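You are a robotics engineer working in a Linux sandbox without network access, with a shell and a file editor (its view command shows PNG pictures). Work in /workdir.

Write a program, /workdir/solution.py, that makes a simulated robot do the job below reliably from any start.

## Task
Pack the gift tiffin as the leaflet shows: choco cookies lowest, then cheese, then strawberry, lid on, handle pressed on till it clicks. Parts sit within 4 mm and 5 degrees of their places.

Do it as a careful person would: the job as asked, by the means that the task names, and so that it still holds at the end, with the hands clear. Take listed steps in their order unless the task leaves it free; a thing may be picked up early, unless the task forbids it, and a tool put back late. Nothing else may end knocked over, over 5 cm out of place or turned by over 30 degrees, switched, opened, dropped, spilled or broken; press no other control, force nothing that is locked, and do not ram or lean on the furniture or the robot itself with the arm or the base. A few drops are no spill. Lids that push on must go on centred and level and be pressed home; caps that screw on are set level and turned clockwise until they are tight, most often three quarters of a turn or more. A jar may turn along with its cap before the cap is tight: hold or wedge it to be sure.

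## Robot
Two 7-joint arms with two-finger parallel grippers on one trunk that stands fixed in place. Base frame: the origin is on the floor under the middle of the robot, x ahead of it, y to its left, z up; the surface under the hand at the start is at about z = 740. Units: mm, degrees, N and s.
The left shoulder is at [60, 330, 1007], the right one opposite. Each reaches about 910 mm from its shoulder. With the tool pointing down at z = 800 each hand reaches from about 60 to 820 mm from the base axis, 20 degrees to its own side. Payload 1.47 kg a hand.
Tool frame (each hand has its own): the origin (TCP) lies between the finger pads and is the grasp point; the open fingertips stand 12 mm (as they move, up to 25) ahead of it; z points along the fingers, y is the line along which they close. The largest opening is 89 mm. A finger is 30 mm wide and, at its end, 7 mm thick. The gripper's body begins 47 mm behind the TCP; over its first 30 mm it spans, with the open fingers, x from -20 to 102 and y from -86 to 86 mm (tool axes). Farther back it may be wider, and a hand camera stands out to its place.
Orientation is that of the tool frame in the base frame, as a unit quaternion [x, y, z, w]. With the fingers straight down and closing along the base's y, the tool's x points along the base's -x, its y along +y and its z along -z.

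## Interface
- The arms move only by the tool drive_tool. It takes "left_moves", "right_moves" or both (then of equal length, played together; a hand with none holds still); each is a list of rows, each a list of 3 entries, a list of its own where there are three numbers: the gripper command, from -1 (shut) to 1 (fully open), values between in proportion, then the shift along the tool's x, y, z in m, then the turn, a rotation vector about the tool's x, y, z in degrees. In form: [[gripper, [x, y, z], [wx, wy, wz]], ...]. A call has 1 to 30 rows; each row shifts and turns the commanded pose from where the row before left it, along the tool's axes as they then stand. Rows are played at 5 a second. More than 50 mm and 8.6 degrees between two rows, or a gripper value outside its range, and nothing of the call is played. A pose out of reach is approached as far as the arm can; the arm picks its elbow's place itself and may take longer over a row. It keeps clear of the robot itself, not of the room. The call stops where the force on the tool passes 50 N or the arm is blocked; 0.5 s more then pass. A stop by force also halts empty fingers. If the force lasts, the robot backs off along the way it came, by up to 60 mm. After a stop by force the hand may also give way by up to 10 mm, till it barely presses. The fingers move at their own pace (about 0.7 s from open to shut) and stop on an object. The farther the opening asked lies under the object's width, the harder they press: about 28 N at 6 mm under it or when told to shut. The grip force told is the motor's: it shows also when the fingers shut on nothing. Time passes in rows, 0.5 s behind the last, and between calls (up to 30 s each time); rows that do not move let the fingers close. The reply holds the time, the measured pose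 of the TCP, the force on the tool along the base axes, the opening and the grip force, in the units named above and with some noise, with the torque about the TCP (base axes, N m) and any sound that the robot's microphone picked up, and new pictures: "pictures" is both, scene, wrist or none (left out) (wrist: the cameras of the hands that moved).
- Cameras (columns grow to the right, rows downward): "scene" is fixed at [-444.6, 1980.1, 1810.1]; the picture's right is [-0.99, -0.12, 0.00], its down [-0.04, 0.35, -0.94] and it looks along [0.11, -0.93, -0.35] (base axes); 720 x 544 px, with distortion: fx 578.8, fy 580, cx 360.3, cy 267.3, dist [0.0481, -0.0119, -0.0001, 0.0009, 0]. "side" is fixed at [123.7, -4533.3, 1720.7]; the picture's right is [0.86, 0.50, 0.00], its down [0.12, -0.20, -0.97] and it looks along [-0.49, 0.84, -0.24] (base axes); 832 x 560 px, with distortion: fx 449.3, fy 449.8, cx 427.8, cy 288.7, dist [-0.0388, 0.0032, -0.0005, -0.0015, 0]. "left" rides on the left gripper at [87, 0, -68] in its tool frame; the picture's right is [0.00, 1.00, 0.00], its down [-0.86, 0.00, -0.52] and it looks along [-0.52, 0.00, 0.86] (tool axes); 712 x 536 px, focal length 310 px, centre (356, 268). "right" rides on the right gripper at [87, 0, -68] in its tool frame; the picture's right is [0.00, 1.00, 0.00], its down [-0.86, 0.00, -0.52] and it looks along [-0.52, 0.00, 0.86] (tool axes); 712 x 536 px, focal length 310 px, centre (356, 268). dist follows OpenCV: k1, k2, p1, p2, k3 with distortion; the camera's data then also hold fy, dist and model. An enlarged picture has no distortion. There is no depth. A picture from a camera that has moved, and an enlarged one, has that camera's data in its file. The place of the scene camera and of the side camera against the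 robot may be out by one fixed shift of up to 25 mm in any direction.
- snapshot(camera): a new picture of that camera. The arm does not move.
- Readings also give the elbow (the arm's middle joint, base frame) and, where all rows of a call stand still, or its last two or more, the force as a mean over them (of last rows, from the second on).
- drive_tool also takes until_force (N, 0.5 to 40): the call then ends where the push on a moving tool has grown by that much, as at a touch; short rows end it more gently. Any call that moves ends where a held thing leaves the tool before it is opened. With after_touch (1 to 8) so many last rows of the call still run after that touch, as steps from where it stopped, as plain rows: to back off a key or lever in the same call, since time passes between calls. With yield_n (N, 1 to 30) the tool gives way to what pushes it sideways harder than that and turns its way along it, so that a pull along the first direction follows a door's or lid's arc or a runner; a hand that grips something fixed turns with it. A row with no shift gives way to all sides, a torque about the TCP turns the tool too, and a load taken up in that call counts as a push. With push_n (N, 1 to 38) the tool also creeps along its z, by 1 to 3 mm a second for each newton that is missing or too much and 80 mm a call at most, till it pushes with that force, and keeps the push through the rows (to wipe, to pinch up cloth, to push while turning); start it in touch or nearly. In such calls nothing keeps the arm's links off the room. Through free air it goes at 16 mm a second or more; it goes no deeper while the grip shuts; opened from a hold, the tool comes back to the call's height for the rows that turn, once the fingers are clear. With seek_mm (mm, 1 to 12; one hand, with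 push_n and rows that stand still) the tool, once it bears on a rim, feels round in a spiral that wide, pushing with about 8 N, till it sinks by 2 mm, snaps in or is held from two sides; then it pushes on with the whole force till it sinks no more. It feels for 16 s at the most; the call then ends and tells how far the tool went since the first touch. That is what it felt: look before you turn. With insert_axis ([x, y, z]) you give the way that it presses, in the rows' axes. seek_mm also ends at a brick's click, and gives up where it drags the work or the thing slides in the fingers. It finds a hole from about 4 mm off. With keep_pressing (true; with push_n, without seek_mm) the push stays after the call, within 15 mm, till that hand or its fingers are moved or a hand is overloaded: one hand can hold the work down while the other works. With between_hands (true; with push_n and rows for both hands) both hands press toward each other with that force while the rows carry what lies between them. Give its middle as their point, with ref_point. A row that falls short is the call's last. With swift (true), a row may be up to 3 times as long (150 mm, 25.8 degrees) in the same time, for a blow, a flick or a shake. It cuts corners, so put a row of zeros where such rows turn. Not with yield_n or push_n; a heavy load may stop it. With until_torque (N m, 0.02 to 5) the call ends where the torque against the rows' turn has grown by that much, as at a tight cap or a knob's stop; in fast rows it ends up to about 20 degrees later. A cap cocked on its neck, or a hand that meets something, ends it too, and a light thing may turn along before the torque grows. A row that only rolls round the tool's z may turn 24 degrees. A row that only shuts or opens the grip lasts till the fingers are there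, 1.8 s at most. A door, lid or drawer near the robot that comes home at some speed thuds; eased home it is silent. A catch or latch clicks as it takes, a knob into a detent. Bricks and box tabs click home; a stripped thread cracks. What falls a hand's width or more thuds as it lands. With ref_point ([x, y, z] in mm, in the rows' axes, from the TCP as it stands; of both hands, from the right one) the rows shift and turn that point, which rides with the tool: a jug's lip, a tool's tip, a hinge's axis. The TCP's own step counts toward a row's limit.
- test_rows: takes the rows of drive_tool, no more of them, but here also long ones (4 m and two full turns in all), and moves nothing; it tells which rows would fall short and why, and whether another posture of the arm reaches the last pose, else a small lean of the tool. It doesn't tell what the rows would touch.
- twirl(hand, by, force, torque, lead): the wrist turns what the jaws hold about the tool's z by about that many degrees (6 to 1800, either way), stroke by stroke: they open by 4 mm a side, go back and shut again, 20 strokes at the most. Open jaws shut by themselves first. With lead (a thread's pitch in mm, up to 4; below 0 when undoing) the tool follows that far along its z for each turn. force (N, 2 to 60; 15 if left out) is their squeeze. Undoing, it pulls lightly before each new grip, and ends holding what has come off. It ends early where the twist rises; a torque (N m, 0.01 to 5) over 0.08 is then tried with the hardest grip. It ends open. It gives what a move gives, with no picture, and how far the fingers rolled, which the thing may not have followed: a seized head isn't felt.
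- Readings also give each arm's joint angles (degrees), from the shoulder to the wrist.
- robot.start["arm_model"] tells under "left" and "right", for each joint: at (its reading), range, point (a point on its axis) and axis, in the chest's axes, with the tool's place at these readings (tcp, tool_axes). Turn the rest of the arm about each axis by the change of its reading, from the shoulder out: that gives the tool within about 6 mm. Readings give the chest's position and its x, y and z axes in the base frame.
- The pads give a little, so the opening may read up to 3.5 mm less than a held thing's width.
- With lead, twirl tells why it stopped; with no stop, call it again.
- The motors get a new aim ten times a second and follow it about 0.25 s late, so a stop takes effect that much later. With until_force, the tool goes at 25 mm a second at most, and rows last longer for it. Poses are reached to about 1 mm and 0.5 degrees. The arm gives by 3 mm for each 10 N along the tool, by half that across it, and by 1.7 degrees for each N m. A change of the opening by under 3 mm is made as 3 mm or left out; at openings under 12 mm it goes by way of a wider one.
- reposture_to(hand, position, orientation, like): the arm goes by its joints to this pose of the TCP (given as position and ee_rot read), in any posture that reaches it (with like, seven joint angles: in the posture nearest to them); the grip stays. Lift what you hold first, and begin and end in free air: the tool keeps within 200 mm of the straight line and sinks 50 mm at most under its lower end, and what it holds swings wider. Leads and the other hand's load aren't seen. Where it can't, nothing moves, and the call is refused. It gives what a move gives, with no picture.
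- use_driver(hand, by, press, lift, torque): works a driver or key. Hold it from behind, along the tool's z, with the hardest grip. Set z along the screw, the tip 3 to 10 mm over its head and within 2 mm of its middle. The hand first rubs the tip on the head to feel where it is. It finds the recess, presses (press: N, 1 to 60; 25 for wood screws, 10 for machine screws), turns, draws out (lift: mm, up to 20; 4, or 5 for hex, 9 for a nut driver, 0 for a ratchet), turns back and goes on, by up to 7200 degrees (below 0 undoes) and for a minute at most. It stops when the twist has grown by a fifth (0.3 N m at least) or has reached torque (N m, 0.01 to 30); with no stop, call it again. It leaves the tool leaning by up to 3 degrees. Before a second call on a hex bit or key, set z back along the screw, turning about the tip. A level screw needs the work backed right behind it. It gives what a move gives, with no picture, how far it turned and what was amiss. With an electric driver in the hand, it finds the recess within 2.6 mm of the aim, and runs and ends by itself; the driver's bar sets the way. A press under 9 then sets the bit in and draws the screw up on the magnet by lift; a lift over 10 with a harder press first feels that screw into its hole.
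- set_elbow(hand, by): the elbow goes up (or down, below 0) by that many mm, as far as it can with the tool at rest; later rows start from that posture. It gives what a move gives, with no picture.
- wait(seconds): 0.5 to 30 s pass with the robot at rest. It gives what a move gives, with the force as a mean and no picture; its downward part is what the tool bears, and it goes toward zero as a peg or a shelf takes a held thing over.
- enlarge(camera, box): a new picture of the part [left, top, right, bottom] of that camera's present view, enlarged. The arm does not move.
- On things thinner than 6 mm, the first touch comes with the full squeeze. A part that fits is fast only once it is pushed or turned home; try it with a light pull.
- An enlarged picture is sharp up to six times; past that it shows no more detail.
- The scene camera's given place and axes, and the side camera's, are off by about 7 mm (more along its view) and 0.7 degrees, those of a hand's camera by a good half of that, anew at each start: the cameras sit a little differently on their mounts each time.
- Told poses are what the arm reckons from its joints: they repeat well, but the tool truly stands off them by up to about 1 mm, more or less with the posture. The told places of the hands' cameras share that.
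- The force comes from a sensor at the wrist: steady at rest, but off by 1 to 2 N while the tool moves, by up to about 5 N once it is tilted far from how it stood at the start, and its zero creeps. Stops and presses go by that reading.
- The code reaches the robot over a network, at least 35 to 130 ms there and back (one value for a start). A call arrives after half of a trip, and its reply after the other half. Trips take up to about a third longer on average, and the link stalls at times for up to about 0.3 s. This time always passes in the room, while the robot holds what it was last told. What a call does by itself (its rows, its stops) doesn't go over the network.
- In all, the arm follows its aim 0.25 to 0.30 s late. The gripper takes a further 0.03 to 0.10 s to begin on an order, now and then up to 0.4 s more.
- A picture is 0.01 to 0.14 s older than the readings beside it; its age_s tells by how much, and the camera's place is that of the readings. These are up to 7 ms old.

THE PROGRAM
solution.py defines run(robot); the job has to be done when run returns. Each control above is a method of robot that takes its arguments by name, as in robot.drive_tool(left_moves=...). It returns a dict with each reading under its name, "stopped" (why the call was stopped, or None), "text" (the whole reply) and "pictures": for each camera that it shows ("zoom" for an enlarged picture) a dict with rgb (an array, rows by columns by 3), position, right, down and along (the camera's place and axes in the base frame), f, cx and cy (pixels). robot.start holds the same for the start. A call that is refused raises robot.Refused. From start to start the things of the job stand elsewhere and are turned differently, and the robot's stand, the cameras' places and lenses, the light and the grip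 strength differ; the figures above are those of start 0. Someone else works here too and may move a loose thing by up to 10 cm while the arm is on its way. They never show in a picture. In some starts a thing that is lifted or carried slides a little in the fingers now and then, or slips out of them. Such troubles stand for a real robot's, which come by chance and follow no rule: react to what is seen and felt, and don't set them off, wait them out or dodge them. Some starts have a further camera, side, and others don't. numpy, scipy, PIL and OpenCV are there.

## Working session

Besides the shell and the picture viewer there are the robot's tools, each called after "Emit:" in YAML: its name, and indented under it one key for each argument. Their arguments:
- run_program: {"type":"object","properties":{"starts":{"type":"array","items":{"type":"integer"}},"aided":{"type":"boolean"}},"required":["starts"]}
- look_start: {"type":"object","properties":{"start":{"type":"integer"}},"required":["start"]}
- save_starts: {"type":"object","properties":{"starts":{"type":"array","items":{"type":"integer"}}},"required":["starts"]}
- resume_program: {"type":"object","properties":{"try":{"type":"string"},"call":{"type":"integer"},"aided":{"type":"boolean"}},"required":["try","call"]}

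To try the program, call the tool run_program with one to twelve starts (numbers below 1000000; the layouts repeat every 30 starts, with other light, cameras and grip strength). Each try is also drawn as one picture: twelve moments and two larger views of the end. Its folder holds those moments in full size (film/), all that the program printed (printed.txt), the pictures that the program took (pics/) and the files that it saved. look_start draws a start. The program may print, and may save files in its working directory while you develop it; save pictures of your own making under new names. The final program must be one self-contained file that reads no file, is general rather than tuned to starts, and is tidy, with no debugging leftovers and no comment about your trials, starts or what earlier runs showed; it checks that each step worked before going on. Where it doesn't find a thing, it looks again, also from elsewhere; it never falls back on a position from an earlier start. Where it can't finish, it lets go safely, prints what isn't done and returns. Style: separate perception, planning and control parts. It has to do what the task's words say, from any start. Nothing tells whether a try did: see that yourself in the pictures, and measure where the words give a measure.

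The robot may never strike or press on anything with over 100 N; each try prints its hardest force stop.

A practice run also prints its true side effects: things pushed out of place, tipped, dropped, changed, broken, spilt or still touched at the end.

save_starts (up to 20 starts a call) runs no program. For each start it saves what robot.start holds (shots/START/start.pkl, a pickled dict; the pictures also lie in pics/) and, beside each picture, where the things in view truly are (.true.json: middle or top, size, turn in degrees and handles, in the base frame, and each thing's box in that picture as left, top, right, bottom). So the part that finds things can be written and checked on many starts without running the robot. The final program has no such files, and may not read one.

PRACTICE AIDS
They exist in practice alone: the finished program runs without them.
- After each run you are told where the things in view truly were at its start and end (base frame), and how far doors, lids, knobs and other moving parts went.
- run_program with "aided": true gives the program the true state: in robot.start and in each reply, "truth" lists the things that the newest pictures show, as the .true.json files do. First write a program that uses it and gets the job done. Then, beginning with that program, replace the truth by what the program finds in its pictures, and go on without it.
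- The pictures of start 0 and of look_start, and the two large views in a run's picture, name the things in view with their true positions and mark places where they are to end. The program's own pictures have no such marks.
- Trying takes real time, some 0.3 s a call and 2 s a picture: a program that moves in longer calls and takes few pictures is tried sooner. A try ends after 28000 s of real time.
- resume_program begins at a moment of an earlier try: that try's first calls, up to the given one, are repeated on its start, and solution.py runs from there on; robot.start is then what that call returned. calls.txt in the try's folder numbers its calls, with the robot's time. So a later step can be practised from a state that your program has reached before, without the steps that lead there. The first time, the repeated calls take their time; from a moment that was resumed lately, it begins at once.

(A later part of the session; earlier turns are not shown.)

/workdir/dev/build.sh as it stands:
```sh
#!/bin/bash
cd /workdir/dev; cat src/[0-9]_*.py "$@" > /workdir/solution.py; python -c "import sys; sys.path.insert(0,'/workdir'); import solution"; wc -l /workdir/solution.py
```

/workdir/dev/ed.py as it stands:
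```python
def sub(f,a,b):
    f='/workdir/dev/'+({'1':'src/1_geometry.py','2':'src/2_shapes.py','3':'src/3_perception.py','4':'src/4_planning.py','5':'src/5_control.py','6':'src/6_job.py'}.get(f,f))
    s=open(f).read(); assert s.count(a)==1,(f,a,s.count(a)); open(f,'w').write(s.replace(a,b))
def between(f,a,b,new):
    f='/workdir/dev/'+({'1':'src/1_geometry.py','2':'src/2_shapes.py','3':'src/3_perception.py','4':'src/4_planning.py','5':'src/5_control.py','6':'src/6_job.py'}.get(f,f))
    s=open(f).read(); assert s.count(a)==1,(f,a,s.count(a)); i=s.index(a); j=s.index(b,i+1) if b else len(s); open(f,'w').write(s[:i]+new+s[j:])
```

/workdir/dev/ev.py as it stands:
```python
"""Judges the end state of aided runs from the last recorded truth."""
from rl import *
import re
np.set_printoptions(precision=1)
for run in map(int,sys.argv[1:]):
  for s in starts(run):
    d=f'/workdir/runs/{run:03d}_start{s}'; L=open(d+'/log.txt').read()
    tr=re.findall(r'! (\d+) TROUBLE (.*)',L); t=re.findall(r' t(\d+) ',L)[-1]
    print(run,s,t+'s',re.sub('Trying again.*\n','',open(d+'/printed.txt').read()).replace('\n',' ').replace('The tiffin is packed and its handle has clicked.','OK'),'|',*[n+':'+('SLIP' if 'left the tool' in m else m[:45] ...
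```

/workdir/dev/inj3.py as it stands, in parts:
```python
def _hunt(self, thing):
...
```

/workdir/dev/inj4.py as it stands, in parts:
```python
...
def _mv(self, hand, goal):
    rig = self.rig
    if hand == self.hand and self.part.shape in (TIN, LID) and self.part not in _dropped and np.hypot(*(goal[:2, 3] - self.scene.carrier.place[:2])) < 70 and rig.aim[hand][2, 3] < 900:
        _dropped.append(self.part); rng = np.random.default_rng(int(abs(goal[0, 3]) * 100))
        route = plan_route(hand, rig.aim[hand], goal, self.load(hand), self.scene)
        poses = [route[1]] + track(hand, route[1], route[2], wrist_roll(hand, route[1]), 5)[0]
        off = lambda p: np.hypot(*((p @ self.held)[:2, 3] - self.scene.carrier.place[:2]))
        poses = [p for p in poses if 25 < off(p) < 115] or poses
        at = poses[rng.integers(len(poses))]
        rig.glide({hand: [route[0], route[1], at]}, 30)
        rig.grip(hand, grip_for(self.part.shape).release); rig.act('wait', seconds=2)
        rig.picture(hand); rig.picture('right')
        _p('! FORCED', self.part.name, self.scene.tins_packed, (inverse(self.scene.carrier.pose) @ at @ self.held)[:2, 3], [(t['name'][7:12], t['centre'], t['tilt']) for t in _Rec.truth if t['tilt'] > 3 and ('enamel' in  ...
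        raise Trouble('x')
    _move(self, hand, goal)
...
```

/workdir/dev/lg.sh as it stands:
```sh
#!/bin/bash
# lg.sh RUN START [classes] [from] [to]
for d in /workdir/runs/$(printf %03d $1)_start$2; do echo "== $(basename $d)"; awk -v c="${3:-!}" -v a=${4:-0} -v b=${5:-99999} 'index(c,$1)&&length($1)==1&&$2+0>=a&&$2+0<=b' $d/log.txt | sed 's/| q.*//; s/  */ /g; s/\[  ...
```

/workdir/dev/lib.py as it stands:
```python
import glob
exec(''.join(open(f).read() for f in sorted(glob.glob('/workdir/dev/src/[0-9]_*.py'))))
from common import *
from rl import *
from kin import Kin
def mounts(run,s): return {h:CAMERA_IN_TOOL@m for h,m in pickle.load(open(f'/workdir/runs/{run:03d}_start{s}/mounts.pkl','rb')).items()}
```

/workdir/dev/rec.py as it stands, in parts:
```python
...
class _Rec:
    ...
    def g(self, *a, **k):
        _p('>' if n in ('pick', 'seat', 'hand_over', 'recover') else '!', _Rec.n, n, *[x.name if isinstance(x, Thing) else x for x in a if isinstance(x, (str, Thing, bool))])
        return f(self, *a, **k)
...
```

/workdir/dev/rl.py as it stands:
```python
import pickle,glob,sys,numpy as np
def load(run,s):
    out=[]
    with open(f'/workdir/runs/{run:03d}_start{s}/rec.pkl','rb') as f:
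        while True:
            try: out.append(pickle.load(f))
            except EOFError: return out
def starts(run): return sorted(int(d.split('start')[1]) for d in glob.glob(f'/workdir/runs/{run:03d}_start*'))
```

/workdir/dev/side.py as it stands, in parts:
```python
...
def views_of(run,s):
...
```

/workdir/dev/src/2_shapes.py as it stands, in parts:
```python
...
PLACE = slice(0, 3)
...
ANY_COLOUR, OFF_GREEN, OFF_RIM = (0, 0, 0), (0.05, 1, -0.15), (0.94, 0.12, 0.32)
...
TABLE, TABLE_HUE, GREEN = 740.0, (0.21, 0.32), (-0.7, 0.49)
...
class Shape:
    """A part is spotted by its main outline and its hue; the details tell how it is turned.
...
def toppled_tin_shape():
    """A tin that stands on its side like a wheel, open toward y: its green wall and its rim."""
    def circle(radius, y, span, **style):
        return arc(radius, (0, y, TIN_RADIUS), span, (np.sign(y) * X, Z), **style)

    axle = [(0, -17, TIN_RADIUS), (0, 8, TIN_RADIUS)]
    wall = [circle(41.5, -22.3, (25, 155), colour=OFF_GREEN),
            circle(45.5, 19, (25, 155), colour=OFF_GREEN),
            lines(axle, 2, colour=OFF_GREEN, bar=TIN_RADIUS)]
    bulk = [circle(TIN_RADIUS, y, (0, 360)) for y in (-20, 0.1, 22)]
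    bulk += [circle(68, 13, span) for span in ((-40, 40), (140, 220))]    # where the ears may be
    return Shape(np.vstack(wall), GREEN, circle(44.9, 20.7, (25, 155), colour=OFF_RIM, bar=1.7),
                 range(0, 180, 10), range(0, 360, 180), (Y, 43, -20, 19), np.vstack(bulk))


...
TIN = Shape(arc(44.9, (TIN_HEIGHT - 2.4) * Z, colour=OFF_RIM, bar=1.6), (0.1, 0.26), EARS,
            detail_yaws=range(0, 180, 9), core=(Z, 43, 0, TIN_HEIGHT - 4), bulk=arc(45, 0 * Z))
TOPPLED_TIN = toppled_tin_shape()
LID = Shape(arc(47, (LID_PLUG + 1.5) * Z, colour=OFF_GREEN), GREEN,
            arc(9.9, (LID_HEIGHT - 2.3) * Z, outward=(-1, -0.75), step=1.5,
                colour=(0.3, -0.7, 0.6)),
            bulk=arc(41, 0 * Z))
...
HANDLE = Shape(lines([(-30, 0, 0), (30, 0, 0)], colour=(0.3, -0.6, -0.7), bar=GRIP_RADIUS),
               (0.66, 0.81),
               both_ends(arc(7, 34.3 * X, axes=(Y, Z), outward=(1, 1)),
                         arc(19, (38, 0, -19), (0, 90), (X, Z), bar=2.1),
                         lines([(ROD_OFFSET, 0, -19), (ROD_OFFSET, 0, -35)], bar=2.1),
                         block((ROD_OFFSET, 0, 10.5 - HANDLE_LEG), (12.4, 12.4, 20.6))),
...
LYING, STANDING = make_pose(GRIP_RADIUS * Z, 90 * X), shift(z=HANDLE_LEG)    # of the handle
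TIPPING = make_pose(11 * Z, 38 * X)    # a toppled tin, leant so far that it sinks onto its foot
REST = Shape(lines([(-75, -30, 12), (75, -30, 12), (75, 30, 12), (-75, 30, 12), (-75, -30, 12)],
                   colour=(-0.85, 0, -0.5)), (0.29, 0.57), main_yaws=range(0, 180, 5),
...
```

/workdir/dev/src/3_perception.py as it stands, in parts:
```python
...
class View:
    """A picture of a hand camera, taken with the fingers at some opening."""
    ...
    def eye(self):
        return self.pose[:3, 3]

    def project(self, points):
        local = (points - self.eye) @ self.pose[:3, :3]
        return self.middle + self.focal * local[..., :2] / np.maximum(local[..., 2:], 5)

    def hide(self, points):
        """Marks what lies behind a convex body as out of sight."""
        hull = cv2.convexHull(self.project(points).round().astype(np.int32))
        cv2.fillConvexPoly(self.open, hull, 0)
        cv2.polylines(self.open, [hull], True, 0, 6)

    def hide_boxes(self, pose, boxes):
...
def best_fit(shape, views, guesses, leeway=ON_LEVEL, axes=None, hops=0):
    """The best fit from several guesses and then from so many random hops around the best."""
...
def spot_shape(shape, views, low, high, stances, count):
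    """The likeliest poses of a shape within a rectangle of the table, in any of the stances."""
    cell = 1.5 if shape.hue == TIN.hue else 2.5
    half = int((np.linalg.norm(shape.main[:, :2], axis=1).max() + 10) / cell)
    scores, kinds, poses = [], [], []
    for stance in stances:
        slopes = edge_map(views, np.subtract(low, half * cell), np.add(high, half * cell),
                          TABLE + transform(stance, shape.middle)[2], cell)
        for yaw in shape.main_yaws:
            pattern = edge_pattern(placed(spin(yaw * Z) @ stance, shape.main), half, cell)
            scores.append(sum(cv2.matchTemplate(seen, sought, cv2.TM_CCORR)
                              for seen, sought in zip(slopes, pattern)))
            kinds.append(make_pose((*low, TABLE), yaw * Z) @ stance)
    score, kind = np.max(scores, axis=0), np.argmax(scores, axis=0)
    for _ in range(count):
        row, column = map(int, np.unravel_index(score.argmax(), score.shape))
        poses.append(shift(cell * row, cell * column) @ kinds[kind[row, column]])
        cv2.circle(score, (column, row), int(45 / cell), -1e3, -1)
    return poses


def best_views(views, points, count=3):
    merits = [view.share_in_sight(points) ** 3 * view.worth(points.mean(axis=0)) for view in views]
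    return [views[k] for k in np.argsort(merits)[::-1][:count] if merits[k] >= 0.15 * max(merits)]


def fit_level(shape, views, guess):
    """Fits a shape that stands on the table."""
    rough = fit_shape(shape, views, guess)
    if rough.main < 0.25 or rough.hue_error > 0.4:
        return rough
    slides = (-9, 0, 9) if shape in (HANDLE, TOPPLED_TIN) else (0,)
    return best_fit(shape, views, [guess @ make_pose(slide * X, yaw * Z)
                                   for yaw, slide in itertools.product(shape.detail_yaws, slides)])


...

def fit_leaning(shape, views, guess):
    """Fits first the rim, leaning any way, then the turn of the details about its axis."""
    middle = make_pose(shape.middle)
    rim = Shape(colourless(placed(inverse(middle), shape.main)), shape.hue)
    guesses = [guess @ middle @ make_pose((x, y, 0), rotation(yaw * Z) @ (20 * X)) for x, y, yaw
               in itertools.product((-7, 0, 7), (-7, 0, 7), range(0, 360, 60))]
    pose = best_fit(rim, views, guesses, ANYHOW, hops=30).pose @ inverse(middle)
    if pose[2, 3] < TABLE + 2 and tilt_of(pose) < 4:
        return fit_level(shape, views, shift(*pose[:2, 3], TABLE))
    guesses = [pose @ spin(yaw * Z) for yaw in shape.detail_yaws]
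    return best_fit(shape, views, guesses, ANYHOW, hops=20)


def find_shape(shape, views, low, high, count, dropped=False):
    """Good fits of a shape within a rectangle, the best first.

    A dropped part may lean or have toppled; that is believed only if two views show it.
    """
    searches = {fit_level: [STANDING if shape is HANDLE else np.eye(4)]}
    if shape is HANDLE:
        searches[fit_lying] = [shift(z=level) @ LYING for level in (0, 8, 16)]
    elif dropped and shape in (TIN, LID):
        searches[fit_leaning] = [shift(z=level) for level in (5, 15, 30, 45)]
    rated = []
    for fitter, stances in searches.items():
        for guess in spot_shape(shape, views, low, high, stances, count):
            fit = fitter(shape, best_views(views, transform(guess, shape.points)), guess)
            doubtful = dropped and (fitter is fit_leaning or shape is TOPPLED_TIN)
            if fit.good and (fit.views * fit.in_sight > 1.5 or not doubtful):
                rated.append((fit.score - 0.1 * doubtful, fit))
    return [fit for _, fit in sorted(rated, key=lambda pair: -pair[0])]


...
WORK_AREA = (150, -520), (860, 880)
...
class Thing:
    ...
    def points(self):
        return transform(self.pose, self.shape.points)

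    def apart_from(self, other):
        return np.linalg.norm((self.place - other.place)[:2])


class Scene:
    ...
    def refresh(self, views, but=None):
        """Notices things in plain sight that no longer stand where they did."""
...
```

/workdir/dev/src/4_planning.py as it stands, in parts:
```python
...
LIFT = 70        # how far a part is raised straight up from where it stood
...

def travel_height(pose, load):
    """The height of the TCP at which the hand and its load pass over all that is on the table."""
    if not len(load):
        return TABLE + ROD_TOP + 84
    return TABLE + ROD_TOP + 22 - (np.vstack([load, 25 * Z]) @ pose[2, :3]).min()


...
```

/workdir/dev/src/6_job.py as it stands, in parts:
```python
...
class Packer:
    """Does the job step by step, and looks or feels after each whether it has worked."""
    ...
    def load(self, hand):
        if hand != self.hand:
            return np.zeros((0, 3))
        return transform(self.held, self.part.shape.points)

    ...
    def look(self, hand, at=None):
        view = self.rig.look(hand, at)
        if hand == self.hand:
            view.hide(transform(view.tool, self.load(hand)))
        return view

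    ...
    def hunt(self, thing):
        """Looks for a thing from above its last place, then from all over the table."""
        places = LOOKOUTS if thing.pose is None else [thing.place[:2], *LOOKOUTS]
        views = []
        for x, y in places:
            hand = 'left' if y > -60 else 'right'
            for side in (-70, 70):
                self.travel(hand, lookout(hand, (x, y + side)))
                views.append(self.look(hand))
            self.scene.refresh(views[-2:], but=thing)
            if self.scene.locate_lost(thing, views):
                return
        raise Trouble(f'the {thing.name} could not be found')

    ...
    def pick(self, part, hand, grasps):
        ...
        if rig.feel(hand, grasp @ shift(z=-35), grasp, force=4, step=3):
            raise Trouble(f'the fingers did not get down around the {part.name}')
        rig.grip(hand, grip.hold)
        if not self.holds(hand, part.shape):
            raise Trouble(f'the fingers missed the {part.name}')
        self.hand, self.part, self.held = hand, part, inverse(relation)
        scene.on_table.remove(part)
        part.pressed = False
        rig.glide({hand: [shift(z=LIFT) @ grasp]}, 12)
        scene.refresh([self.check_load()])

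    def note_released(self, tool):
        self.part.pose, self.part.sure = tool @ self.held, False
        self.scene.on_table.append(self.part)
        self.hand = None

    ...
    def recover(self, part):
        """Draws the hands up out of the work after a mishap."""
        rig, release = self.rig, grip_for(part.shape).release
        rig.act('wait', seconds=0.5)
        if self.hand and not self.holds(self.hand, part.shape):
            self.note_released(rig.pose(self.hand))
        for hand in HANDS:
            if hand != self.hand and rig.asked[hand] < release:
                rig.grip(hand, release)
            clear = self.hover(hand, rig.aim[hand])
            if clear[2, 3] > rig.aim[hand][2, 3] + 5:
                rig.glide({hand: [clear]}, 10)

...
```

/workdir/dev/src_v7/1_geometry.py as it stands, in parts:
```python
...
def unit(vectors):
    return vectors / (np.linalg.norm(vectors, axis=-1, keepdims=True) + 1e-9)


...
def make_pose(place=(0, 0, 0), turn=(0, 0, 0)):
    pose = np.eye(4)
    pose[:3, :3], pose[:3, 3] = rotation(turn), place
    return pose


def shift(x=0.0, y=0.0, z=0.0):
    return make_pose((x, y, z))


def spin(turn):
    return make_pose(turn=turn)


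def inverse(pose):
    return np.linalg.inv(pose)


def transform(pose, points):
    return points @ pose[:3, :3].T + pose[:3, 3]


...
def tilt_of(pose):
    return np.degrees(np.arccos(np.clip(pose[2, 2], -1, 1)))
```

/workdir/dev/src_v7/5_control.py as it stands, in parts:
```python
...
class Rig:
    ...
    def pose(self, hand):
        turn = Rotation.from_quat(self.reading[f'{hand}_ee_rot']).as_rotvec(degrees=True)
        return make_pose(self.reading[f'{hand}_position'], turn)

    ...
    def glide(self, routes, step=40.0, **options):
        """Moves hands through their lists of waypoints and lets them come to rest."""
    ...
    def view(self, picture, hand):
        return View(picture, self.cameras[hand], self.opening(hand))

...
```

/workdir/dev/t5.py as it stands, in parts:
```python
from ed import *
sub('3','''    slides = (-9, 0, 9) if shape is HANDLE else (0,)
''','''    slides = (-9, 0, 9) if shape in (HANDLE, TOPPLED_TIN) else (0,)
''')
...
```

View /tmp/a.png

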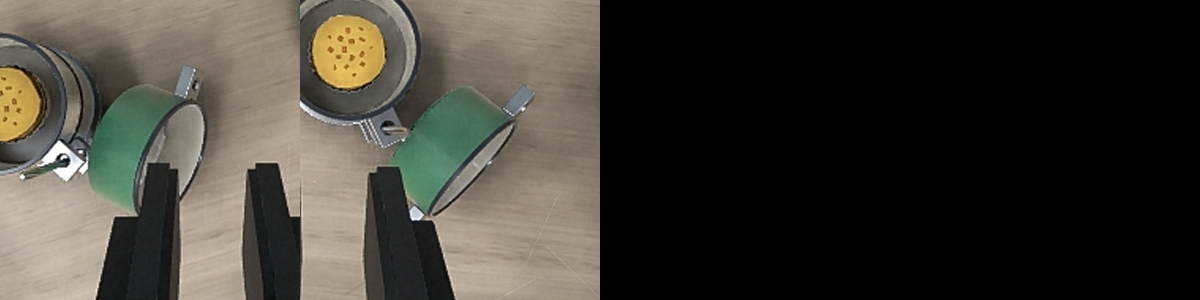

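```bash
cd /workdir/dev; python - <<'E'
from ed import *
sub('3','''        hull = cv2.convexHull(self.project(points).round().astype(np.int32))
        cv2.fillConvexPoly(self.open, hull, 0)
        cv2.polylines(self.open, [hull], True, 0, 6)
''','''        if len(points):
            hull = cv2.convexHull(self.project(points).round().astype(np.int32))
            cv2.fillConvexPoly(self.open, hull, 0)
            cv2.polylines(self.open, [hull], True, 0, 6)
''')
sub('6','''                views.append(self.look(hand))
            self.scene.refresh(views[-2:]''','''                views.append(self.look(hand))
                views[-1].hide(self.scene.leaflet)    # it shows pictures of the parts
            self.scene.refresh(views[-2:]''')
sub('6','''        if hand == self.hand:
            view.hide(transform(view.tool, self.load(hand)))
''','''        view.hide(transform(view.tool, self.load(hand)))
''')
open('inj4.py','a').write('''_hunt = Packer.hunt
def _h(self, thing):
    try: _hunt(self, thing)
    except Trouble as t:
        if 'not be found' in str(t): raise ValueError('lost')
        raise
Packer.hunt = _h
REPEATS = 2
''')
E
./build.sh inj4.py rec.py
```

```text
1967 /workdir/solution.py
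```

Emit:
run_program:
  starts: [3,4,6,7,8,10,11,12]
  aided: true

```text
start 3: the program ran to its end; ended at 935 s after 399 calls; force stops 0; side effects: none; picture: runs/035_start3/film.png
truly, at the start (base frame, mm): tiffin carrier frame middle [463.0, 148.0, 820.0], turned -90.0 degrees; enamel tin middle [301.0, 222.0, 762.0], turned 104.0 degrees; choco cookie stack middle [290.0, 17.0, 754.0], turned -56.0 degrees; enamel tin middle [327.0, 412.0, 762.0], turned -4.0 degrees; cheese cookie stack middle [362.0, -146.0, 754.0], turned -114.0 degrees; enamel tin middle [512.0, 503.0, 762.0], turned 46.0 degrees; strawberry cookie stack middle [236.0, -117.0, 754.0], turned -38.0 degrees; enamel lid middle [503.0, -29.0, 756.0], turned 40.0 degrees; carrying handle middle [575.0, -215.0, 748.0], turned -112.0 degrees; tiffin leaflet middle [726.0, 121.0, 873.0], turned -82.0 degrees; handle rest middle [470.0, -200.0, 752.0], turned -90.0 degrees
truly, at the end (base frame, mm): tiffin carrier frame middle [464.0, 146.0, 820.0], turned -91.0 degrees; enamel tin middle [464.0, 146.0, 767.0], turned 88.0 degrees; choco cookie stack middle [464.0, 147.0, 766.0], turned -70.0 degrees; enamel tin middle [463.0, 146.0, 809.0], turned -91.0 degrees; cheese cookie stack middle [463.0, 147.0, 808.0], turned -119.0 degrees; enamel tin middle [464.0, 146.0, 851.0], turned 89.0 degrees; strawberry cookie stack middle [463.0, 147.0, 850.0], turned -44.0 degrees; enamel lid middle [464.0, 147.0, 884.0], turned 168.0 degrees; carrying handle middle [464.0, 146.0, 921.0], turned 89.0 degrees
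Trying again with the tin: x
Trying again with the tin: x
Trying again with the tin: x
Trying again with the lid: x
The tiffin is packed and its handle has clicked.
cpu 157

start 4: the program ran to its end; ended at 418 s after 148 calls; force stops 0; side effects: none; picture: runs/035_start4/film.png
truly, at the start (base frame, mm): tiffin carrier frame middle [593.0, 434.0, 820.0], turned -108.0 degrees; enamel tin middle [464.0, 196.0, 762.0], turned -79.0 degrees; choco cookie stack middle [451.0, -34.0, 754.0], turned 1.0 degrees; enamel tin middle [377.0, 434.0, 762.0], turned 135.0 degrees; cheese cookie stack middle [370.0, -200.0, 754.0], turned 171.0 degrees; enamel tin middle [457.0, 597.0, 762.0], turned 171.0 degrees; strawberry cookie stack middle [356.0, -48.0, 754.0], turned 162.0 degrees; enamel lid middle [561.0, 16.0, 756.0], turned 39.0 degrees; carrying handle middle [659.0, -226.0, 759.0], turned -163.0 degrees; handle rest middle [632.0, -243.0, 752.0], turned -60.0 degrees
truly, at the end (base frame, mm): tiffin carrier frame middle [593.0, 435.0, 821.0], turned -110.0 degrees; enamel tin middle [464.0, 196.0, 762.0], turned -79.0 degrees; choco cookie stack middle [594.0, 434.0, 766.0], turned 68.0 degrees; enamel tin middle [519.0, 441.0, 788.0], turned -104.0 degrees; cheese cookie stack middle [370.0, -200.0, 754.0], turned 171.0 degrees; enamel tin middle [593.0, 435.0, 767.0], turned -110.0 degrees; strawberry cookie stack middle [356.0, -48.0, 754.0], turned 162.0 degrees; enamel lid middle [561.0, 16.0, 756.0], turned 39.0 degrees; carrying handle middle [659.0, -226.0, 759.0], turned -163.0 degrees
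Trying again with the tin: x
Trying again with the tin: x
Not packed: tin, cheese cookies, tin, strawberry cookies, lid, handle. Reason: lost
cpu 141

start 6: the program ran to its end; ended at 424 s after 151 calls; force stops 0; side effects: none; picture: runs/035_start6/film.png
truly, at the start (base frame, mm): tiffin carrier frame middle [488.0, 104.0, 820.0], turned -93.0 degrees; enamel tin middle [339.0, 246.0, 762.0], turned -99.0 degrees; choco cookie stack middle [372.0, 107.0, 754.0], turned -172.0 degrees; enamel tin middle [607.0, 408.0, 762.0], turned -125.0 degrees; cheese cookie stack middle [345.0, -130.0, 754.0], turned -132.0 degrees; enamel tin middle [434.0, 549.0, 762.0], turned 129.0 degrees; strawberry cookie stack middle [517.0, 260.0, 754.0], turned -87.0 degrees; enamel lid middle [349.0, -9.0, 756.0], turned 8.0 degrees; carrying handle middle [464.0, -108.0, 748.0], turned 1.0 degrees; handle rest middle [570.0, -200.0, 752.0], turned -90.0 degrees; tiffin leaflet middle [835.0, 166.0, 873.0], turned -97.0 degrees
truly, at the end (base frame, mm): tiffin carrier frame middle [488.0, 102.0, 820.0], turned -93.0 degrees; enamel tin middle [487.0, 101.0, 767.0], turned -93.0 degrees; choco cookie stack middle [488.0, 102.0, 766.0], turned -167.0 degrees; enamel tin middle [573.0, 121.0, 784.0], turned 117.0 degrees; cheese cookie stack middle [345.0, -130.0, 754.0], turned -132.0 degrees; enamel tin middle [434.0, 549.0, 762.0], turned 129.0 degrees; strawberry cookie stack middle [517.0, 260.0, 754.0], turned -87.0 degrees; enamel lid middle [349.0, -9.0, 756.0], turned 8.0 degrees; carrying handle middle [464.0, -108.0, 748.0], turned 1.0 degrees
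Trying again with the tin: x
Trying again with the tin: x
Not packed: tin, cheese cookies, tin, strawberry cookies, lid, handle. Reason: lost
cpu 151

start 7: the program ran to its end; ended at 784 s after 335 calls; force stops 0; side effects: tiffin tin1 was dropped, not set down; tiffin tin2 was dropped, not set down; tiffin lid was dropped, not set down; picture: runs/035_start7/film.png
truly, at the start (base frame, mm): tiffin carrier frame middle [448.0, 10.0, 820.0], turned 91.0 degrees; enamel tin middle [352.0, 271.0, 762.0], turned 130.0 degrees; choco cookie stack middle [317.0, -85.0, 754.0], turned -118.0 degrees; enamel tin middle [539.0, 170.0, 762.0], turned -159.0 degrees; cheese cookie stack middle [403.0, -246.0, 754.0], turned -131.0 degrees; enamel tin middle [413.0, 500.0, 762.0], turned -118.0 degrees; strawberry cookie stack middle [564.0, 33.0, 754.0], turned -24.0 degrees; enamel lid middle [298.0, 96.0, 756.0], turned -134.0 degrees; carrying handle middle [537.0, -319.0, 760.0], turned -83.0 degrees; handle rest middle [532.0, -229.0, 752.0], turned -123.0 degrees; tiffin leaflet middle [766.0, 113.0, 873.0], turned -96.0 degrees
truly, at the end (base frame, mm): tiffin carrier frame middle [448.0, 9.0, 821.0], turned 91.0 degrees; enamel tin middle [448.0, 9.0, 809.0], turned 91.0 degrees; choco cookie stack middle [448.0, 9.0, 766.0], turned -120.0 degrees; enamel tin middle [448.0, 9.0, 767.0], turned 91.0 degrees; cheese cookie stack middle [447.0, 10.0, 808.0], turned -125.0 degrees; enamel tin middle [448.0, 9.0, 851.0], turned 91.0 degrees; strawberry cookie stack middle [448.0, 10.0, 850.0], turned -133.0 degrees; enamel lid middle [172.0, 121.0, 62.0], turned -95.0 degrees; carrying handle middle [537.0, -319.0, 760.0], turned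 -83.0 degrees
Trying again with the tin: x
Trying again with the tin: x
Trying again with the tin: the tin had moved
Trying again with the tin: the tin had moved
Trying again with the tin: stopped in row 10 (left hand): the held thing left the tool; the commanded pose is now the measured one
Trying again with the tin: stopped in row 9 (left hand): the held thing left the tool; the commanded pose is now the measured one
Trying again with the lid: x
Not packed: lid, handle. Reason: lost
cpu 122

start 8: the program ran to its end; ended at 742 s after 348 calls; force stops 0; side effects: tiffin tin3 was dropped, not set down; tiffin lid was dropped, not set down; tiffin tin2 was dropped, not set down; tiffin tin1 was dropped, not set down; picture: runs/035_start8/film.png
truly, at the start (base frame, mm): tiffin carrier frame middle [556.0, 269.0, 820.0], turned 82.0 degrees; enamel tin middle [291.0, 298.0, 762.0], turned -122.0 degrees; choco cookie stack middle [322.0, -59.0, 754.0], turned -161.0 degrees; enamel tin middle [517.0, 472.0, 762.0], turned 1.0 degrees; cheese cookie stack middle [446.0, -170.0, 754.0], turned -172.0 degrees; enamel tin middle [342.0, 573.0, 762.0], turned 97.0 degrees; strawberry cookie stack middle [245.0, 123.0, 754.0], turned 124.0 degrees; enamel lid middle [440.0, 37.0, 756.0], turned -76.0 degrees; carrying handle middle [611.0, -125.0, 756.0], turned -74.0 degrees; handle rest middle [624.0, -63.0, 752.0], turned -55.0 degrees; tiffin leaflet middle [754.0, 384.0, 873.0], turned -83.0 degrees
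truly, at the end (base frame, mm): tiffin carrier frame middle [579.0, 272.0, 820.0], turned 61.0 degrees; enamel tin middle [578.0, 271.0, 811.0], turned 61.0 degrees; choco cookie stack middle [581.0, 273.0, 766.0], turned -67.0 degrees; enamel tin middle [580.0, 273.0, 767.0], turned 61.0 degrees; cheese cookie stack middle [585.0, 274.0, 809.0], turned -96.0 degrees; enamel tin middle [578.0, 271.0, 855.0], turned 61.0 degrees; strawberry cookie stack middle [592.0, 275.0, 851.0], turned -143.0 degrees; enamel lid middle [420.0, 1.0, 757.0], turned -67.0 degrees; carrying handle middle [611.0, -125.0, 756.0], turned -74.0 degrees
Trying again with the tin: x
Trying again with the tin: x
Trying again with the tin: x
Trying again with the lid: stopped in row 8 (left hand): the held thing left the tool; the commanded pose is now the measured one
Trying again with the lid: x
Trying again with the lid: the lid stopped 14 mm above the seat
Trying again with the lid: the lid stopped 9 mm above the seat
Trying again with the lid: the lid stopped 9 mm above the seat
Trying again with the lid: the lid stopped 14 mm above the seat
Not packed: lid, handle. Reason: the lid stopped 9 mm above the seat
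cpu 80

start 10: the program ran to its end; ended at 240 s after 78 calls; force stops 0; side effects: none; picture: runs/035_start10/film.png
truly, at the start (base frame, mm): tiffin carrier frame middle [335.0, 322.0, 820.0], turned -63.0 degrees; enamel tin middle [248.0, 500.0, 762.0], turned -103.0 degrees; choco cookie stack middle [238.0, -39.0, 754.0], turned -17.0 degrees; enamel tin middle [435.0, 493.0, 762.0], turned -24.0 degrees; cheese cookie stack middle [448.0, 92.0, 754.0], turned 7.0 degrees; enamel tin middle [411.0, 721.0, 762.0], turned 33.0 degrees; strawberry cookie stack middle [356.0, -66.0, 754.0], turned 80.0 degrees; enamel lid middle [326.0, 150.0, 756.0], turned 68.0 degrees; carrying handle middle [516.0, 236.0, 748.0], turned 45.0 degrees; handle rest middle [470.0, -50.0, 752.0], turned -90.0 degrees; tiffin leaflet middle [709.0, 273.0, 873.0], turned -89.0 degrees
truly, at the end (base frame, mm): tiffin carrier frame middle [336.0, 323.0, 821.0], turned -65.0 degrees; enamel tin middle [275.0, 363.0, 790.0], turned 114.0 degrees; choco cookie stack middle [238.0, -39.0, 754.0], turned -17.0 degrees; enamel tin middle [435.0, 493.0, 762.0], turned -24.0 degrees; cheese cookie stack middle [448.0, 92.0, 754.0], turned 7.0 degrees; enamel tin middle [411.0, 721.0, 762.0], turned 33.0 degrees; strawberry cookie stack middle [356.0, -66.0, 754.0], turned 80.0 degrees; enamel lid middle [326.0, 150.0, 756.0], turned 68.0 degrees; carrying handle middle [516.0, 236.0, 748.0], turned 45.0 degrees; pineapple roll pack middle [380.0, -840.0, 749.0], turned -5.0 degrees
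Trying again with the tin: x
Not packed: tin, choco cookies, tin, cheese cookies, tin, strawberry cookies, lid, handle. Reason: lost
cpu 111

start 11: the program ran to its end; ended at 622 s after 275 calls; force stops 0; side effects: tiffin tin3 was dropped, not set down; tiffin tin2 was dropped, not set down; tiffin tin1 was dropped, not set down; tiffin lid was dropped, not set down; picture: runs/035_start11/film.png
truly, at the start (base frame, mm): tiffin carrier frame middle [430.0, 264.0, 820.0], turned -175.0 degrees; enamel tin middle [331.0, 471.0, 762.0], turned 4.0 degrees; choco cookie stack middle [225.0, -143.0, 754.0], turned -12.0 degrees; enamel tin middle [510.0, 454.0, 762.0], turned -77.0 degrees; cheese cookie stack middle [296.0, 159.0, 754.0], turned 8.0 degrees; enamel tin middle [350.0, 678.0, 762.0], turned 109.0 degrees; strawberry cookie stack middle [237.0, 56.0, 754.0], turned 176.0 degrees; enamel lid middle [422.0, 87.0, 756.0], turned 33.0 degrees; carrying handle middle [375.0, -94.0, 762.0], turned -41.0 degrees; handle rest middle [351.0, -127.0, 752.0], turned -68.0 degrees
truly, at the end (base frame, mm): tiffin carrier frame middle [430.0, 263.0, 820.0], turned -175.0 degrees; enamel tin middle [431.0, 262.0, 809.0], turned -175.0 degrees; choco cookie stack middle [430.0, 263.0, 766.0], turned 35.0 degrees; enamel tin middle [431.0, 263.0, 767.0], turned -175.0 degrees; enamel tin middle [431.0, 263.0, 851.0], turned 5.0 degrees; strawberry cookie stack middle [429.0, 264.0, 850.0], turned -133.0 degrees; enamel lid middle [421.0, 96.0, 758.0], turned -54.0 degrees; carrying handle middle [375.0, -94.0, 762.0], turned -41.0 degrees
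Trying again with the tin: x
Trying again with the tin: x
Trying again with the tin: x
Trying again with the lid: x
Not packed: lid, handle. Reason: lost
cpu 93

start 12: the program ran to its end; ended at 539 s after 207 calls; force stops 0; side effects: none; picture: runs/035_start12/film.png
truly, at the start (base frame, mm): tiffin carrier frame middle [488.0, 230.0, 820.0], turned 8.0 degrees; enamel tin middle [357.0, 437.0, 762.0], turned -73.0 degrees; choco cookie stack middle [353.0, 189.0, 754.0], turned 83.0 degrees; enamel tin middle [523.0, 490.0, 762.0], turned -12.0 degrees; cheese cookie stack middle [336.0, 26.0, 754.0], turned 131.0 degrees; enamel tin middle [475.0, 676.0, 762.0], turned -176.0 degrees; strawberry cookie stack middle [438.0, 4.0, 754.0], turned 4.0 degrees; enamel lid middle [528.0, 102.0, 756.0], turned -100.0 degrees; carrying handle middle [359.0, -107.0, 748.0], turned 163.0 degrees; handle rest middle [520.0, -50.0, 752.0], turned -90.0 degrees; tiffin leaflet middle [787.0, 303.0, 873.0], turned -83.0 degrees
truly, at the end (base frame, mm): tiffin carrier frame middle [488.0, 225.0, 820.0], turned 7.0 degrees; enamel tin middle [488.0, 224.0, 767.0], turned -173.0 degrees; choco cookie stack middle [488.0, 225.0, 766.0], turned 73.0 degrees; enamel tin middle [488.0, 224.0, 809.0], turned 7.0 degrees; cheese cookie stack middle [487.0, 223.0, 808.0], turned 151.0 degrees; enamel tin middle [486.0, 301.0, 789.0], turned -179.0 degrees; strawberry cookie stack middle [438.0, 4.0, 754.0], turned 4.0 degrees; enamel lid middle [528.0, 102.0, 756.0], turned -100.0 degrees; carrying handle middle [359.0, -107.0, 748.0], turned 163.0 degrees; pineapple roll pack middle [430.0, -840.0, 749.0], turned -5.0 degrees
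Trying again with the tin: stopped in row 6 (left hand): the held thing left the tool; the commanded pose is now the measured one
Trying again with the tin: x
Trying again with the tin: x
Not packed: tin, strawberry cookies, lid, handle. Reason: lost
cpu 128
```

```bash
cd /workdir/runs; for d in 035_*; do echo $d; grep -h FORCED $d/log.txt | sed 's/\.0//g; s/! FORCED//' | cut -c1-200; done; cd ../dev; python ev.py 35 | cut -c1-420
```

```text
035_start10
 tin 0 [58.1 18.1] [('tin', [294, 367, 920], 16)]
035_start11
 tin 0 [18.2 43.7] []
 tin 1 [-28.4  79. ] []
 tin 2 [-19.5  84.5] []
 lid 3 [-12.3 -86.6] [('lid', [421, 96, 758], 148)]
035_start12
 tin 1 [ 21.7 102.3] []
 tin 2 [ 4.1 48.4] [('tin', [486, 301, 789], 76)]
035_start3
 tin 0 [12.2 31.1] []
 tin 1 [56.7 25.5] [('tin', [185, 83, 785], 92)]
 tin 2 [73.8  6. ] []
 lid 3 [-51.9 -12.1] []
035_start4
 tin 0 [26.1 79.3] []
 tin 1 [-17.9  40.1] [('tin', [519, 441, 788], 53)]
035_start6
 tin 0 [25.2 28.9] []
 tin 1 [108.5  -5.9] [('tin', [573, 121, 784], 40)]
035_start7
 tin 0 [ 63.  -10.4] [('tin', [503, 18, 767], 6)]
 tin 1 [106.8  37.6] [('tin', [351, 133, 769], 10)]
 lid 3 [35.1 59.9] []
035_start8
 tin 0 [74.1 50.3] []
 tin 1 [-29.5  62.7] []
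 tin 2 [ 35.4 104.9] []
 lid 3 [-102.   -0.] [('lid', [513, 180, 777], 37)]
35 3 935s OK cpu 157  | 37:x; 108:x; 231:x; 302:x; lay_down
35 4 418s Not packed: tin, cheese cookies, tin, strawberry cookies, lid, handle. Reason: lost cpu 141  | 37:x; 108:x; 145:the tin could not be found;
35 6 424s Not packed: tin, cheese cookies, tin, strawberry cookies, lid, handle. Reason: lost cpu 151  | 38:x; 108:x; 148:the tin could not be found;
35 7 784s Not packed: lid, handle. Reason: lost cpu 122  | 35:x; 128:x; 138:the tin had moved; 199:the tin had moved; 214:SLIP; 230:SLIP; 298:x; 332:the lid could not be found; lay_down
35 8 742s Not packed: lid, handle. Reason: the lid stopped 9 mm above the seat cpu 80  | 34:x; 108:x; 175:x; 239:SLIP; 259:x; 280:the lid stopped 14 mm above the seat; 294:the lid stopped 9 mm above the seat; 308:the lid stopped 9 mm above the seat; 321:the lid stopped 14 mm above the seat; 337:the lid stopped 9 mm above the seat; lay_down
35 10 240s Not packed: tin, choco cookies, tin, cheese cookies, tin, strawberry cookies, lid, handle. Reason: lost cpu 111  | 38:x; 75:the tin could not be found;
35 11 622s Not packed: lid, handle. Reason: lost cpu 93  | 36:x; 103:x; 171:x; 238:x; 272:the lid could not be found;
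35 12 539s Not packed: tin, strawberry cookies, lid, handle. Reason: lost cpu 128  | 31:SLIP; 99:x; 170:x; 204:the tin could not be found;
```

```bash
cd /workdir/dev; grep "measure_rods" /workdir/runs/035_start8/log.txt | sed 's/  */ /g' | awk '{print $2,$13,$14,$15}' | tr '\n' ';' | cut -c1-500; echo; ./lg.sh 35 8 '!>+.' 264 281 | sed 's/| q.*//' | cut -c1-150
```

```text
21 [-0. 0.2 0.;55 [ 0.3 -0.2;71 [-0. -0.1 0.;95 [ 0.2 -0.;138 [-0.4 -0.5 0.;162 [0.1 0.1 0.;205 [ 0. -0.;232 [ 0.2 0.;286 [4.5 0.3 0.;286 [-0.1 0.2 -0.;300 [-0.2 0.1 -0.;314 [-0. 0. -0.];327 [-0.1 -0. -0.;

== 035_start8
. 264 t590 drive l n5 [481. 258.1 1047.8] e [0.2 0.3 0.6] 0.2 F [-0.9 -0.5 0.] w 34.4 0.0 
! 265 locate lid True locate_lost [518.8 188. 764.5] moved 159 ERR [0.8 -0.3 0.9] yaw 0.0 tilt 35.9/37
> 265 pick lid left
. 266 t595 drive l n8 [506.8 166.6 984.7] e [0.9 -0.1 -0.3] 0.2 F [-0.4 -0.1 0.1] w 88.8 0.1 
+ 267 fit follow lid 0.95 0.97 vis 1.00 hue 0.06 moved [-0.3 0.1 -0.] ERR [0.6 -0.3 0.9] yaw 0.0 tilt 35.9/37
. 268 t602 drive l n19 [493.1 144.1 835.4] e [0.8 0.1 0.] 0.1 F [-0.9 -0.3 0.] w 44.0 0.0 
+ 269 fit follow lid 0.94 0.98 vis 0.93 hue 0.05 moved [-0.3 -0.2 -0.] ERR [0.2 -0.4 0.9] yaw 0.0 tilt 35.9/37
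. 270 t606 drive l n18 [505.2 166.2 799.3] e [0. -0.5 0.4] 0.2 F [-0.6 -0.4 0.4] w 44.0 0.0 
. 271 t608 drive l n4 [505.2 166.1 799.3] e [0. -0.6 0.4] 0.2 F [-0.5 -0.6 0.2] w 20.8 27.8 
. 272 t610 drive l n8 [505.2 166.3 868.8] e [0. -0.4 -0.1] 0.2 F [-0.5 0. -0.7] w 20.8 27.1 
! 273 held lid 0.99 0.99 vis 0.78 hue 0.03 slid [1.2 0. 1.6] [-0.7 -16.9 0.1] ERR [-0.6 -0.3 -0.1] yaw 0.0 tilt 22.8/23
> 273 seat
. 274 t614 drive l n15 [566. 272.4 966.] e [-0.6 0.6 -0.1] 0.3 F [-0.3 -0.3 -0.5] w 20.8 27.4 
. 275 t616 drive l n3 [566.1 272.5 958.9] e [-0.5 0.7 -0.2] 0.3 F [-0.9 -0.3 -0.4] w 20.8 28.1 
+ 276 held lid 0.98 0.97 vis 0.78 hue 0.07 slid [0. 0. 0.] [-0. 0. -0.] ERR [0.1 -0.6 -0.8] yaw 0.0 tilt 0.7/1
+ 276 fit line_up frame 0.40 0.71 vis 0.21 hue inf moved [3.5 0.5 -0.] ERR [-3.8 -2.3 0.5] yaw 0.7 tilt 0.0/0
. 277 t617 drive l n3 [566.2 272.5 955.8] e [-0.4 0.7 -0.2] 0.3 F [-0.6 -0.3 -0.6] w 20.8 28.2 
. 278 t619 drive l n7 [566.5 271.9 931.8] e [-0.1 0.1 -0.3] 0.3 F [-0.4 -0.5 -0.5] w 20.8 28.0 
+ 279 t621 drive l n7 [566.5 271.8 924.5] e [-0.2 0.2 4.4] 0.3 F [-0.3 0. 0.5] w 20.8 27.8 TOUCH 
+ 280 held lid 0.93 0.98 vis 0.78 hue 0.08 slid [-0. 0. -0.] [-0. 0. -0.] ERR [-0.9 -0.1 0.2] yaw 0.0 tilt 0.7/1
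! 280 TROUBLE the lid stopped 14 mm above the seat
> 280 recover lid
+ 281 t622 wait l n0 [566.5 271.8 924.5] e [0. -0. 0.] 0.0 F [-0.4 -0.1 0.3] w 20.8 27.9 
```

```bash
cd /workdir/dev; cat > t7.py <<'E'
from ed import *
sub('6','''            self.note_released(rig.pose(self.hand))
''','''            self.note_released(rig.pose(self.hand))
            self.scene.carrier.sure = False    # the falling part may have knocked it
''')
sub('2','''    return Shape(np.vstack(wall), GREEN, circle(44.9, 20.7, (25, 155), colour=OFF_RIM, bar=1.7),
                 range(0, 180, 10), range(0, 360, 180), (Y, 43, -20, 19), np.vstack(bulk))
''','''    return Shape(np.vstack(wall), GREEN, circle(44.9, 20.7, (0, 360), colour=OFF_RIM, bar=1.7),
                 main_yaws=range(0, 360, 15), core=(Y, 47, -20, 20.5), bulk=np.vstack(bulk))


def tipped(angle):
    """The stance of a toppled tin that leans by an angle toward its foot."""
    return shift(y=-20) @ spin(angle * X) @ shift(y=20)
''')
sub('2','''TIPPING = make_pose(11 * Z, 38 * X)    # a toppled tin, leant so far that it sinks onto its foot
''','''TIPPING = tipped(38)    # let go like this, a toppled tin sinks onto its foot
''')
sub('3','''    slides = (-9, 0, 9) if shape in (HANDLE, TOPPLED_TIN) else (0,)
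''','''    slides = (-9, 0, 9) if shape is HANDLE else (0,)
''')
sub('3','''def fit_leaning(shape, views, guess):
''','''def fit_toppled(shape, views, guess):
    """Fits a tin that stands on the edge of its foot, however far it leans."""
    axes = guess @ shift(y=-20) @ spin(-tilt_of(guess) * X)
    guesses = [axes @ make_pose((x, y + lean, 0), lean * X) @ inverse(axes) @ guess
               for x, y, lean in itertools.product((-9, 0, 9), repeat=3)]
    return best_fit(shape, views, guesses, (10, 10, 1, 10, 0, 10), axes, hops=40)


def fit_leaning(shape, views, guess):
''')
sub('3','''    elif dropped and shape in (TIN, LID):
''','''    elif shape is TOPPLED_TIN:
        searches = {fit_toppled: [tipped(angle) for angle in (0, 22, 44)]}
    elif dropped and shape in (TIN, LID):
''')
E
python t7.py; cat > steep.py <<'E'
from side import *
import time,re
CASES=[(31,119,None),(35,3,(185,83)),(34,1,(382,272)),(35,4,(519,441)),(35,6,(573,121)),(35,10,(275,363)),(35,12,(486,301))]
def case(run,s,c):
    f=f'/tmp/steep_{run}_{s}.pkl'
    if not glob.glob(f):
        V=views_of(run,s); c=np.array(c or (373,151)); tr=lambda v:[t for t in v.truth or [] if np.hypot(*(c-t['centre'][:2]))<4 and 'tin' in t['name'] and t['tilt']>30]
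        ks=[n for n in V if V[n].eye[2]>1140 and V[n].pose[2,2]<-0.99 and tr(V[n])][:6]
        pickle.dump(([V[k].__dict__ for k in ks],tr(V[ks[0]])[0]),open(f,'wb'))
    D,t=pickle.load(open(f,'rb')); vs=[]
    for d in D: v=View.__new__(View); v.__dict__=d; vs.append(v)
    return vs,t
if __name__=='__main__':
  for C in CASES:
    vs,t=case(*C); out=[]
    for n in (2,6):
        t0=time.time(); F=[fit_toppled(TOPPLED_TIN,best_views(vs[:n],transform(g,TOPPLED_TIN.points)),g) for g in spot_shape(TOPPLED_TIN,vs[:n],*WORK_AREA,[tipped(a) for a in (0,22,44)],3)]
        e=[np.linalg.norm(transform(f.pose,46*Z)-t['centre']) for f in F]; i=int(np.argmin(e)); f=F[i]
        out.append('#%d err %.1f tilt %.0f %.2f %.2f v%.1f h%.2f other %.2f %.0fs'%(i,e[i],np.degrees(np.arccos(f.pose[2,1])),f.main,f.details,f.views*f.in_sight,f.hue_error,max([g.score*(g.hue_error<.3) for g,x in zip(F,e) if x>70],default=0),time.time()-t0))
    print(C[1],t['tilt'],*out,sep=' | ')
E
python steep.py; python - <<'E'
from rl import *
R=load(35,8)
for n in (232,259,263,265,286):
    for k in (n,n-1):
        if isinstance(R[k][2],dict) and R[k][2].get('truth'): print(k,[(t['name'][:8],[int(x) for x in t['centre']]) for t in R[k][2]['truth'] if t['centre'][2]>800 and t['centre'][0]<700]); break
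E
```

```text
232 [('tiffin c', [572, 270, 820]), ('enamel t', [572, 269, 809]), ('cheese c', [571, 269, 808]), ('enamel t', [572, 269, 851]), ('strawber', [571, 268, 850])]
259 [('tiffin c', [572, 270, 820]), ('enamel t', [572, 269, 809]), ('cheese c', [571, 269, 808]), ('enamel t', [572, 269, 851]), ('strawber', [571, 268, 850])]
263 [('tiffin c', [572, 270, 820]), ('enamel t', [572, 269, 809]), ('cheese c', [571, 269, 808]), ('enamel t', [572, 269, 851]), ('strawber', [571, 268, 850])]
265 [('tiffin c', [572, 270, 820]), ('enamel t', [572, 269, 809]), ('cheese c', [571, 269, 808]), ('enamel t', [572, 269, 851]), ('strawber', [571, 268, 850])]
286 [('tiffin c', [579, 272, 820]), ('enamel t', [578, 271, 811]), ('cheese c', [585, 274, 809]), ('enamel t', [578, 271, 855]), ('strawber', [592, 275, 851]), ('enamel l', [587, 335, 1029])]Traceback (most recent call last):
  File "/workdir/dev/steep.py", line 17, in <module>
    t0=time.time(); F=[fit_toppled(TOPPLED_TIN,best_views(vs[:n],transform(g,TOPPLED_TIN.points)),g) for g in spot_shape(TOPPLED_TIN,vs[:n],*WORK_AREA,[tipped(a) for a in (0,22,44)],3)]
                                                                                                              ~~~~~~~~~~^^^^^^^^^^^^^^^^^^^^^^^^^^^^^^^^^^^^^^^^^^^^^^^^^^^^^^^^^^^^^^^^
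  File "<string>", line 593, in spot_shape
  File "<string>", line 580, in edge_pattern
IndexError: index 43 is out of bounds for axis 1 with size 43
```

```bash
cd /workdir/dev; python - <<'E'
from rl import *
R=load(35,8)
for k in (267,269,273,276): print(k,[(t['name'][:8],[int(x) for x in t['centre']],t['tilt']) for t in R[k][2]['truth'] if t['centre'][2]>815 and t['centre'][0]<700])
from ed import *
sub('3','''    half = int((np.linalg.norm(shape.main[:, :2], axis=1).max() + 10) / cell)
''','''    spread = np.vstack([transform(stance, shape.main[:, PLACE])[:, :2] for stance in stances])
    half = int((np.linalg.norm(spread, axis=1).max() + 10) / cell)
''')
sub('4','''def travel_height(pose, load):
''','''def plan_lift(part, grasp, carrier):
    """Waypoints that raise a part. One that lies against the carrier first has to clear its ears."""
    if part.apart_from(carrier) < 50 or cdist(part.points[:, :2], carrier.points[:, :2]).min() > 6:
        return [shift(z=LIFT) @ grasp]
    away = 28 * unit((part.place - carrier.place)[:2])
    return [shift(*away, height) @ grasp for height in (6, LIFT)]


def travel_height(pose, load):
''')
sub('6','''        rig.glide({hand: [shift(z=LIFT) @ grasp]}, 12)
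''','''        rig.glide({hand: plan_lift(part, grasp, scene.carrier)}, 12)
''')
E
python steep.py
```

```text
267 [('tiffin c', [572, 270, 820], 0), ('enamel t', [572, 269, 851], 0), ('strawber', [571, 268, 850], 0)]
269 [('tiffin c', [572, 270, 820], 0), ('enamel t', [572, 269, 851], 0), ('strawber', [571, 268, 850], 0)]
273 [('tiffin c', [578, 271, 820], 0), ('enamel t', [578, 271, 853], 4), ('strawber', [590, 273, 851], 4), ('enamel l', [512, 179, 846], 23)]
276 [('tiffin c', [579, 272, 820], 0), ('enamel t', [578, 270, 856], 9), ('strawber', [592, 275, 852], 9), ('enamel l', [571, 270, 933], 1)]
119 | 91 | #1 err 232.0 tilt 25 0.47 0.34 v1.0 h0.05 other 0.81 5s | #0 err 2.9 tilt 90 0.79 0.72 v2.7 h0.14 other 0.60 7s
3 | 92 | #0 err 317.8 tilt 66 0.28 0.14 v2.0 h0.13 other 0.43 5s | #0 err 3.4 tilt 86 0.40 0.55 v1.5 h0.05 other 0.00 6s
1 | 66 | #2 err 1.2 tilt 67 0.85 0.74 v1.6 h0.03 other 0.44 6s | #0 err 1.5 tilt 66 0.82 0.82 v2.3 h0.02 other 0.00 7s
4 | 53 | #0 err 0.8 tilt 54 0.76 0.86 v1.8 h0.24 other 0.54 5s | #0 err 1.1 tilt 53 0.67 0.91 v2.9 h0.25 other 0.00 7s
6 | 40 | #0 err 1.8 tilt 40 0.63 0.97 v2.0 h0.45 other 0.55 5s | #0 err 1.9 tilt 40 0.68 0.91 v3.0 h0.29 other 0.42 6s
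10 | 68 | #0 err 199.9 tilt 50 0.34 0.20 v2.0 h0.07 other 1.07 5s | #0 err 7.4 tilt 103 0.52 0.30 v0.9 h0.06 other 0.41 6s
12 | 76 | #0 err 1.2 tilt 75 0.60 0.85 v1.9 h0.12 other 0.00 6s | #0 err 1.7 tilt 75 0.64 0.83 v2.8 h0.13 other 0.40 7s
```

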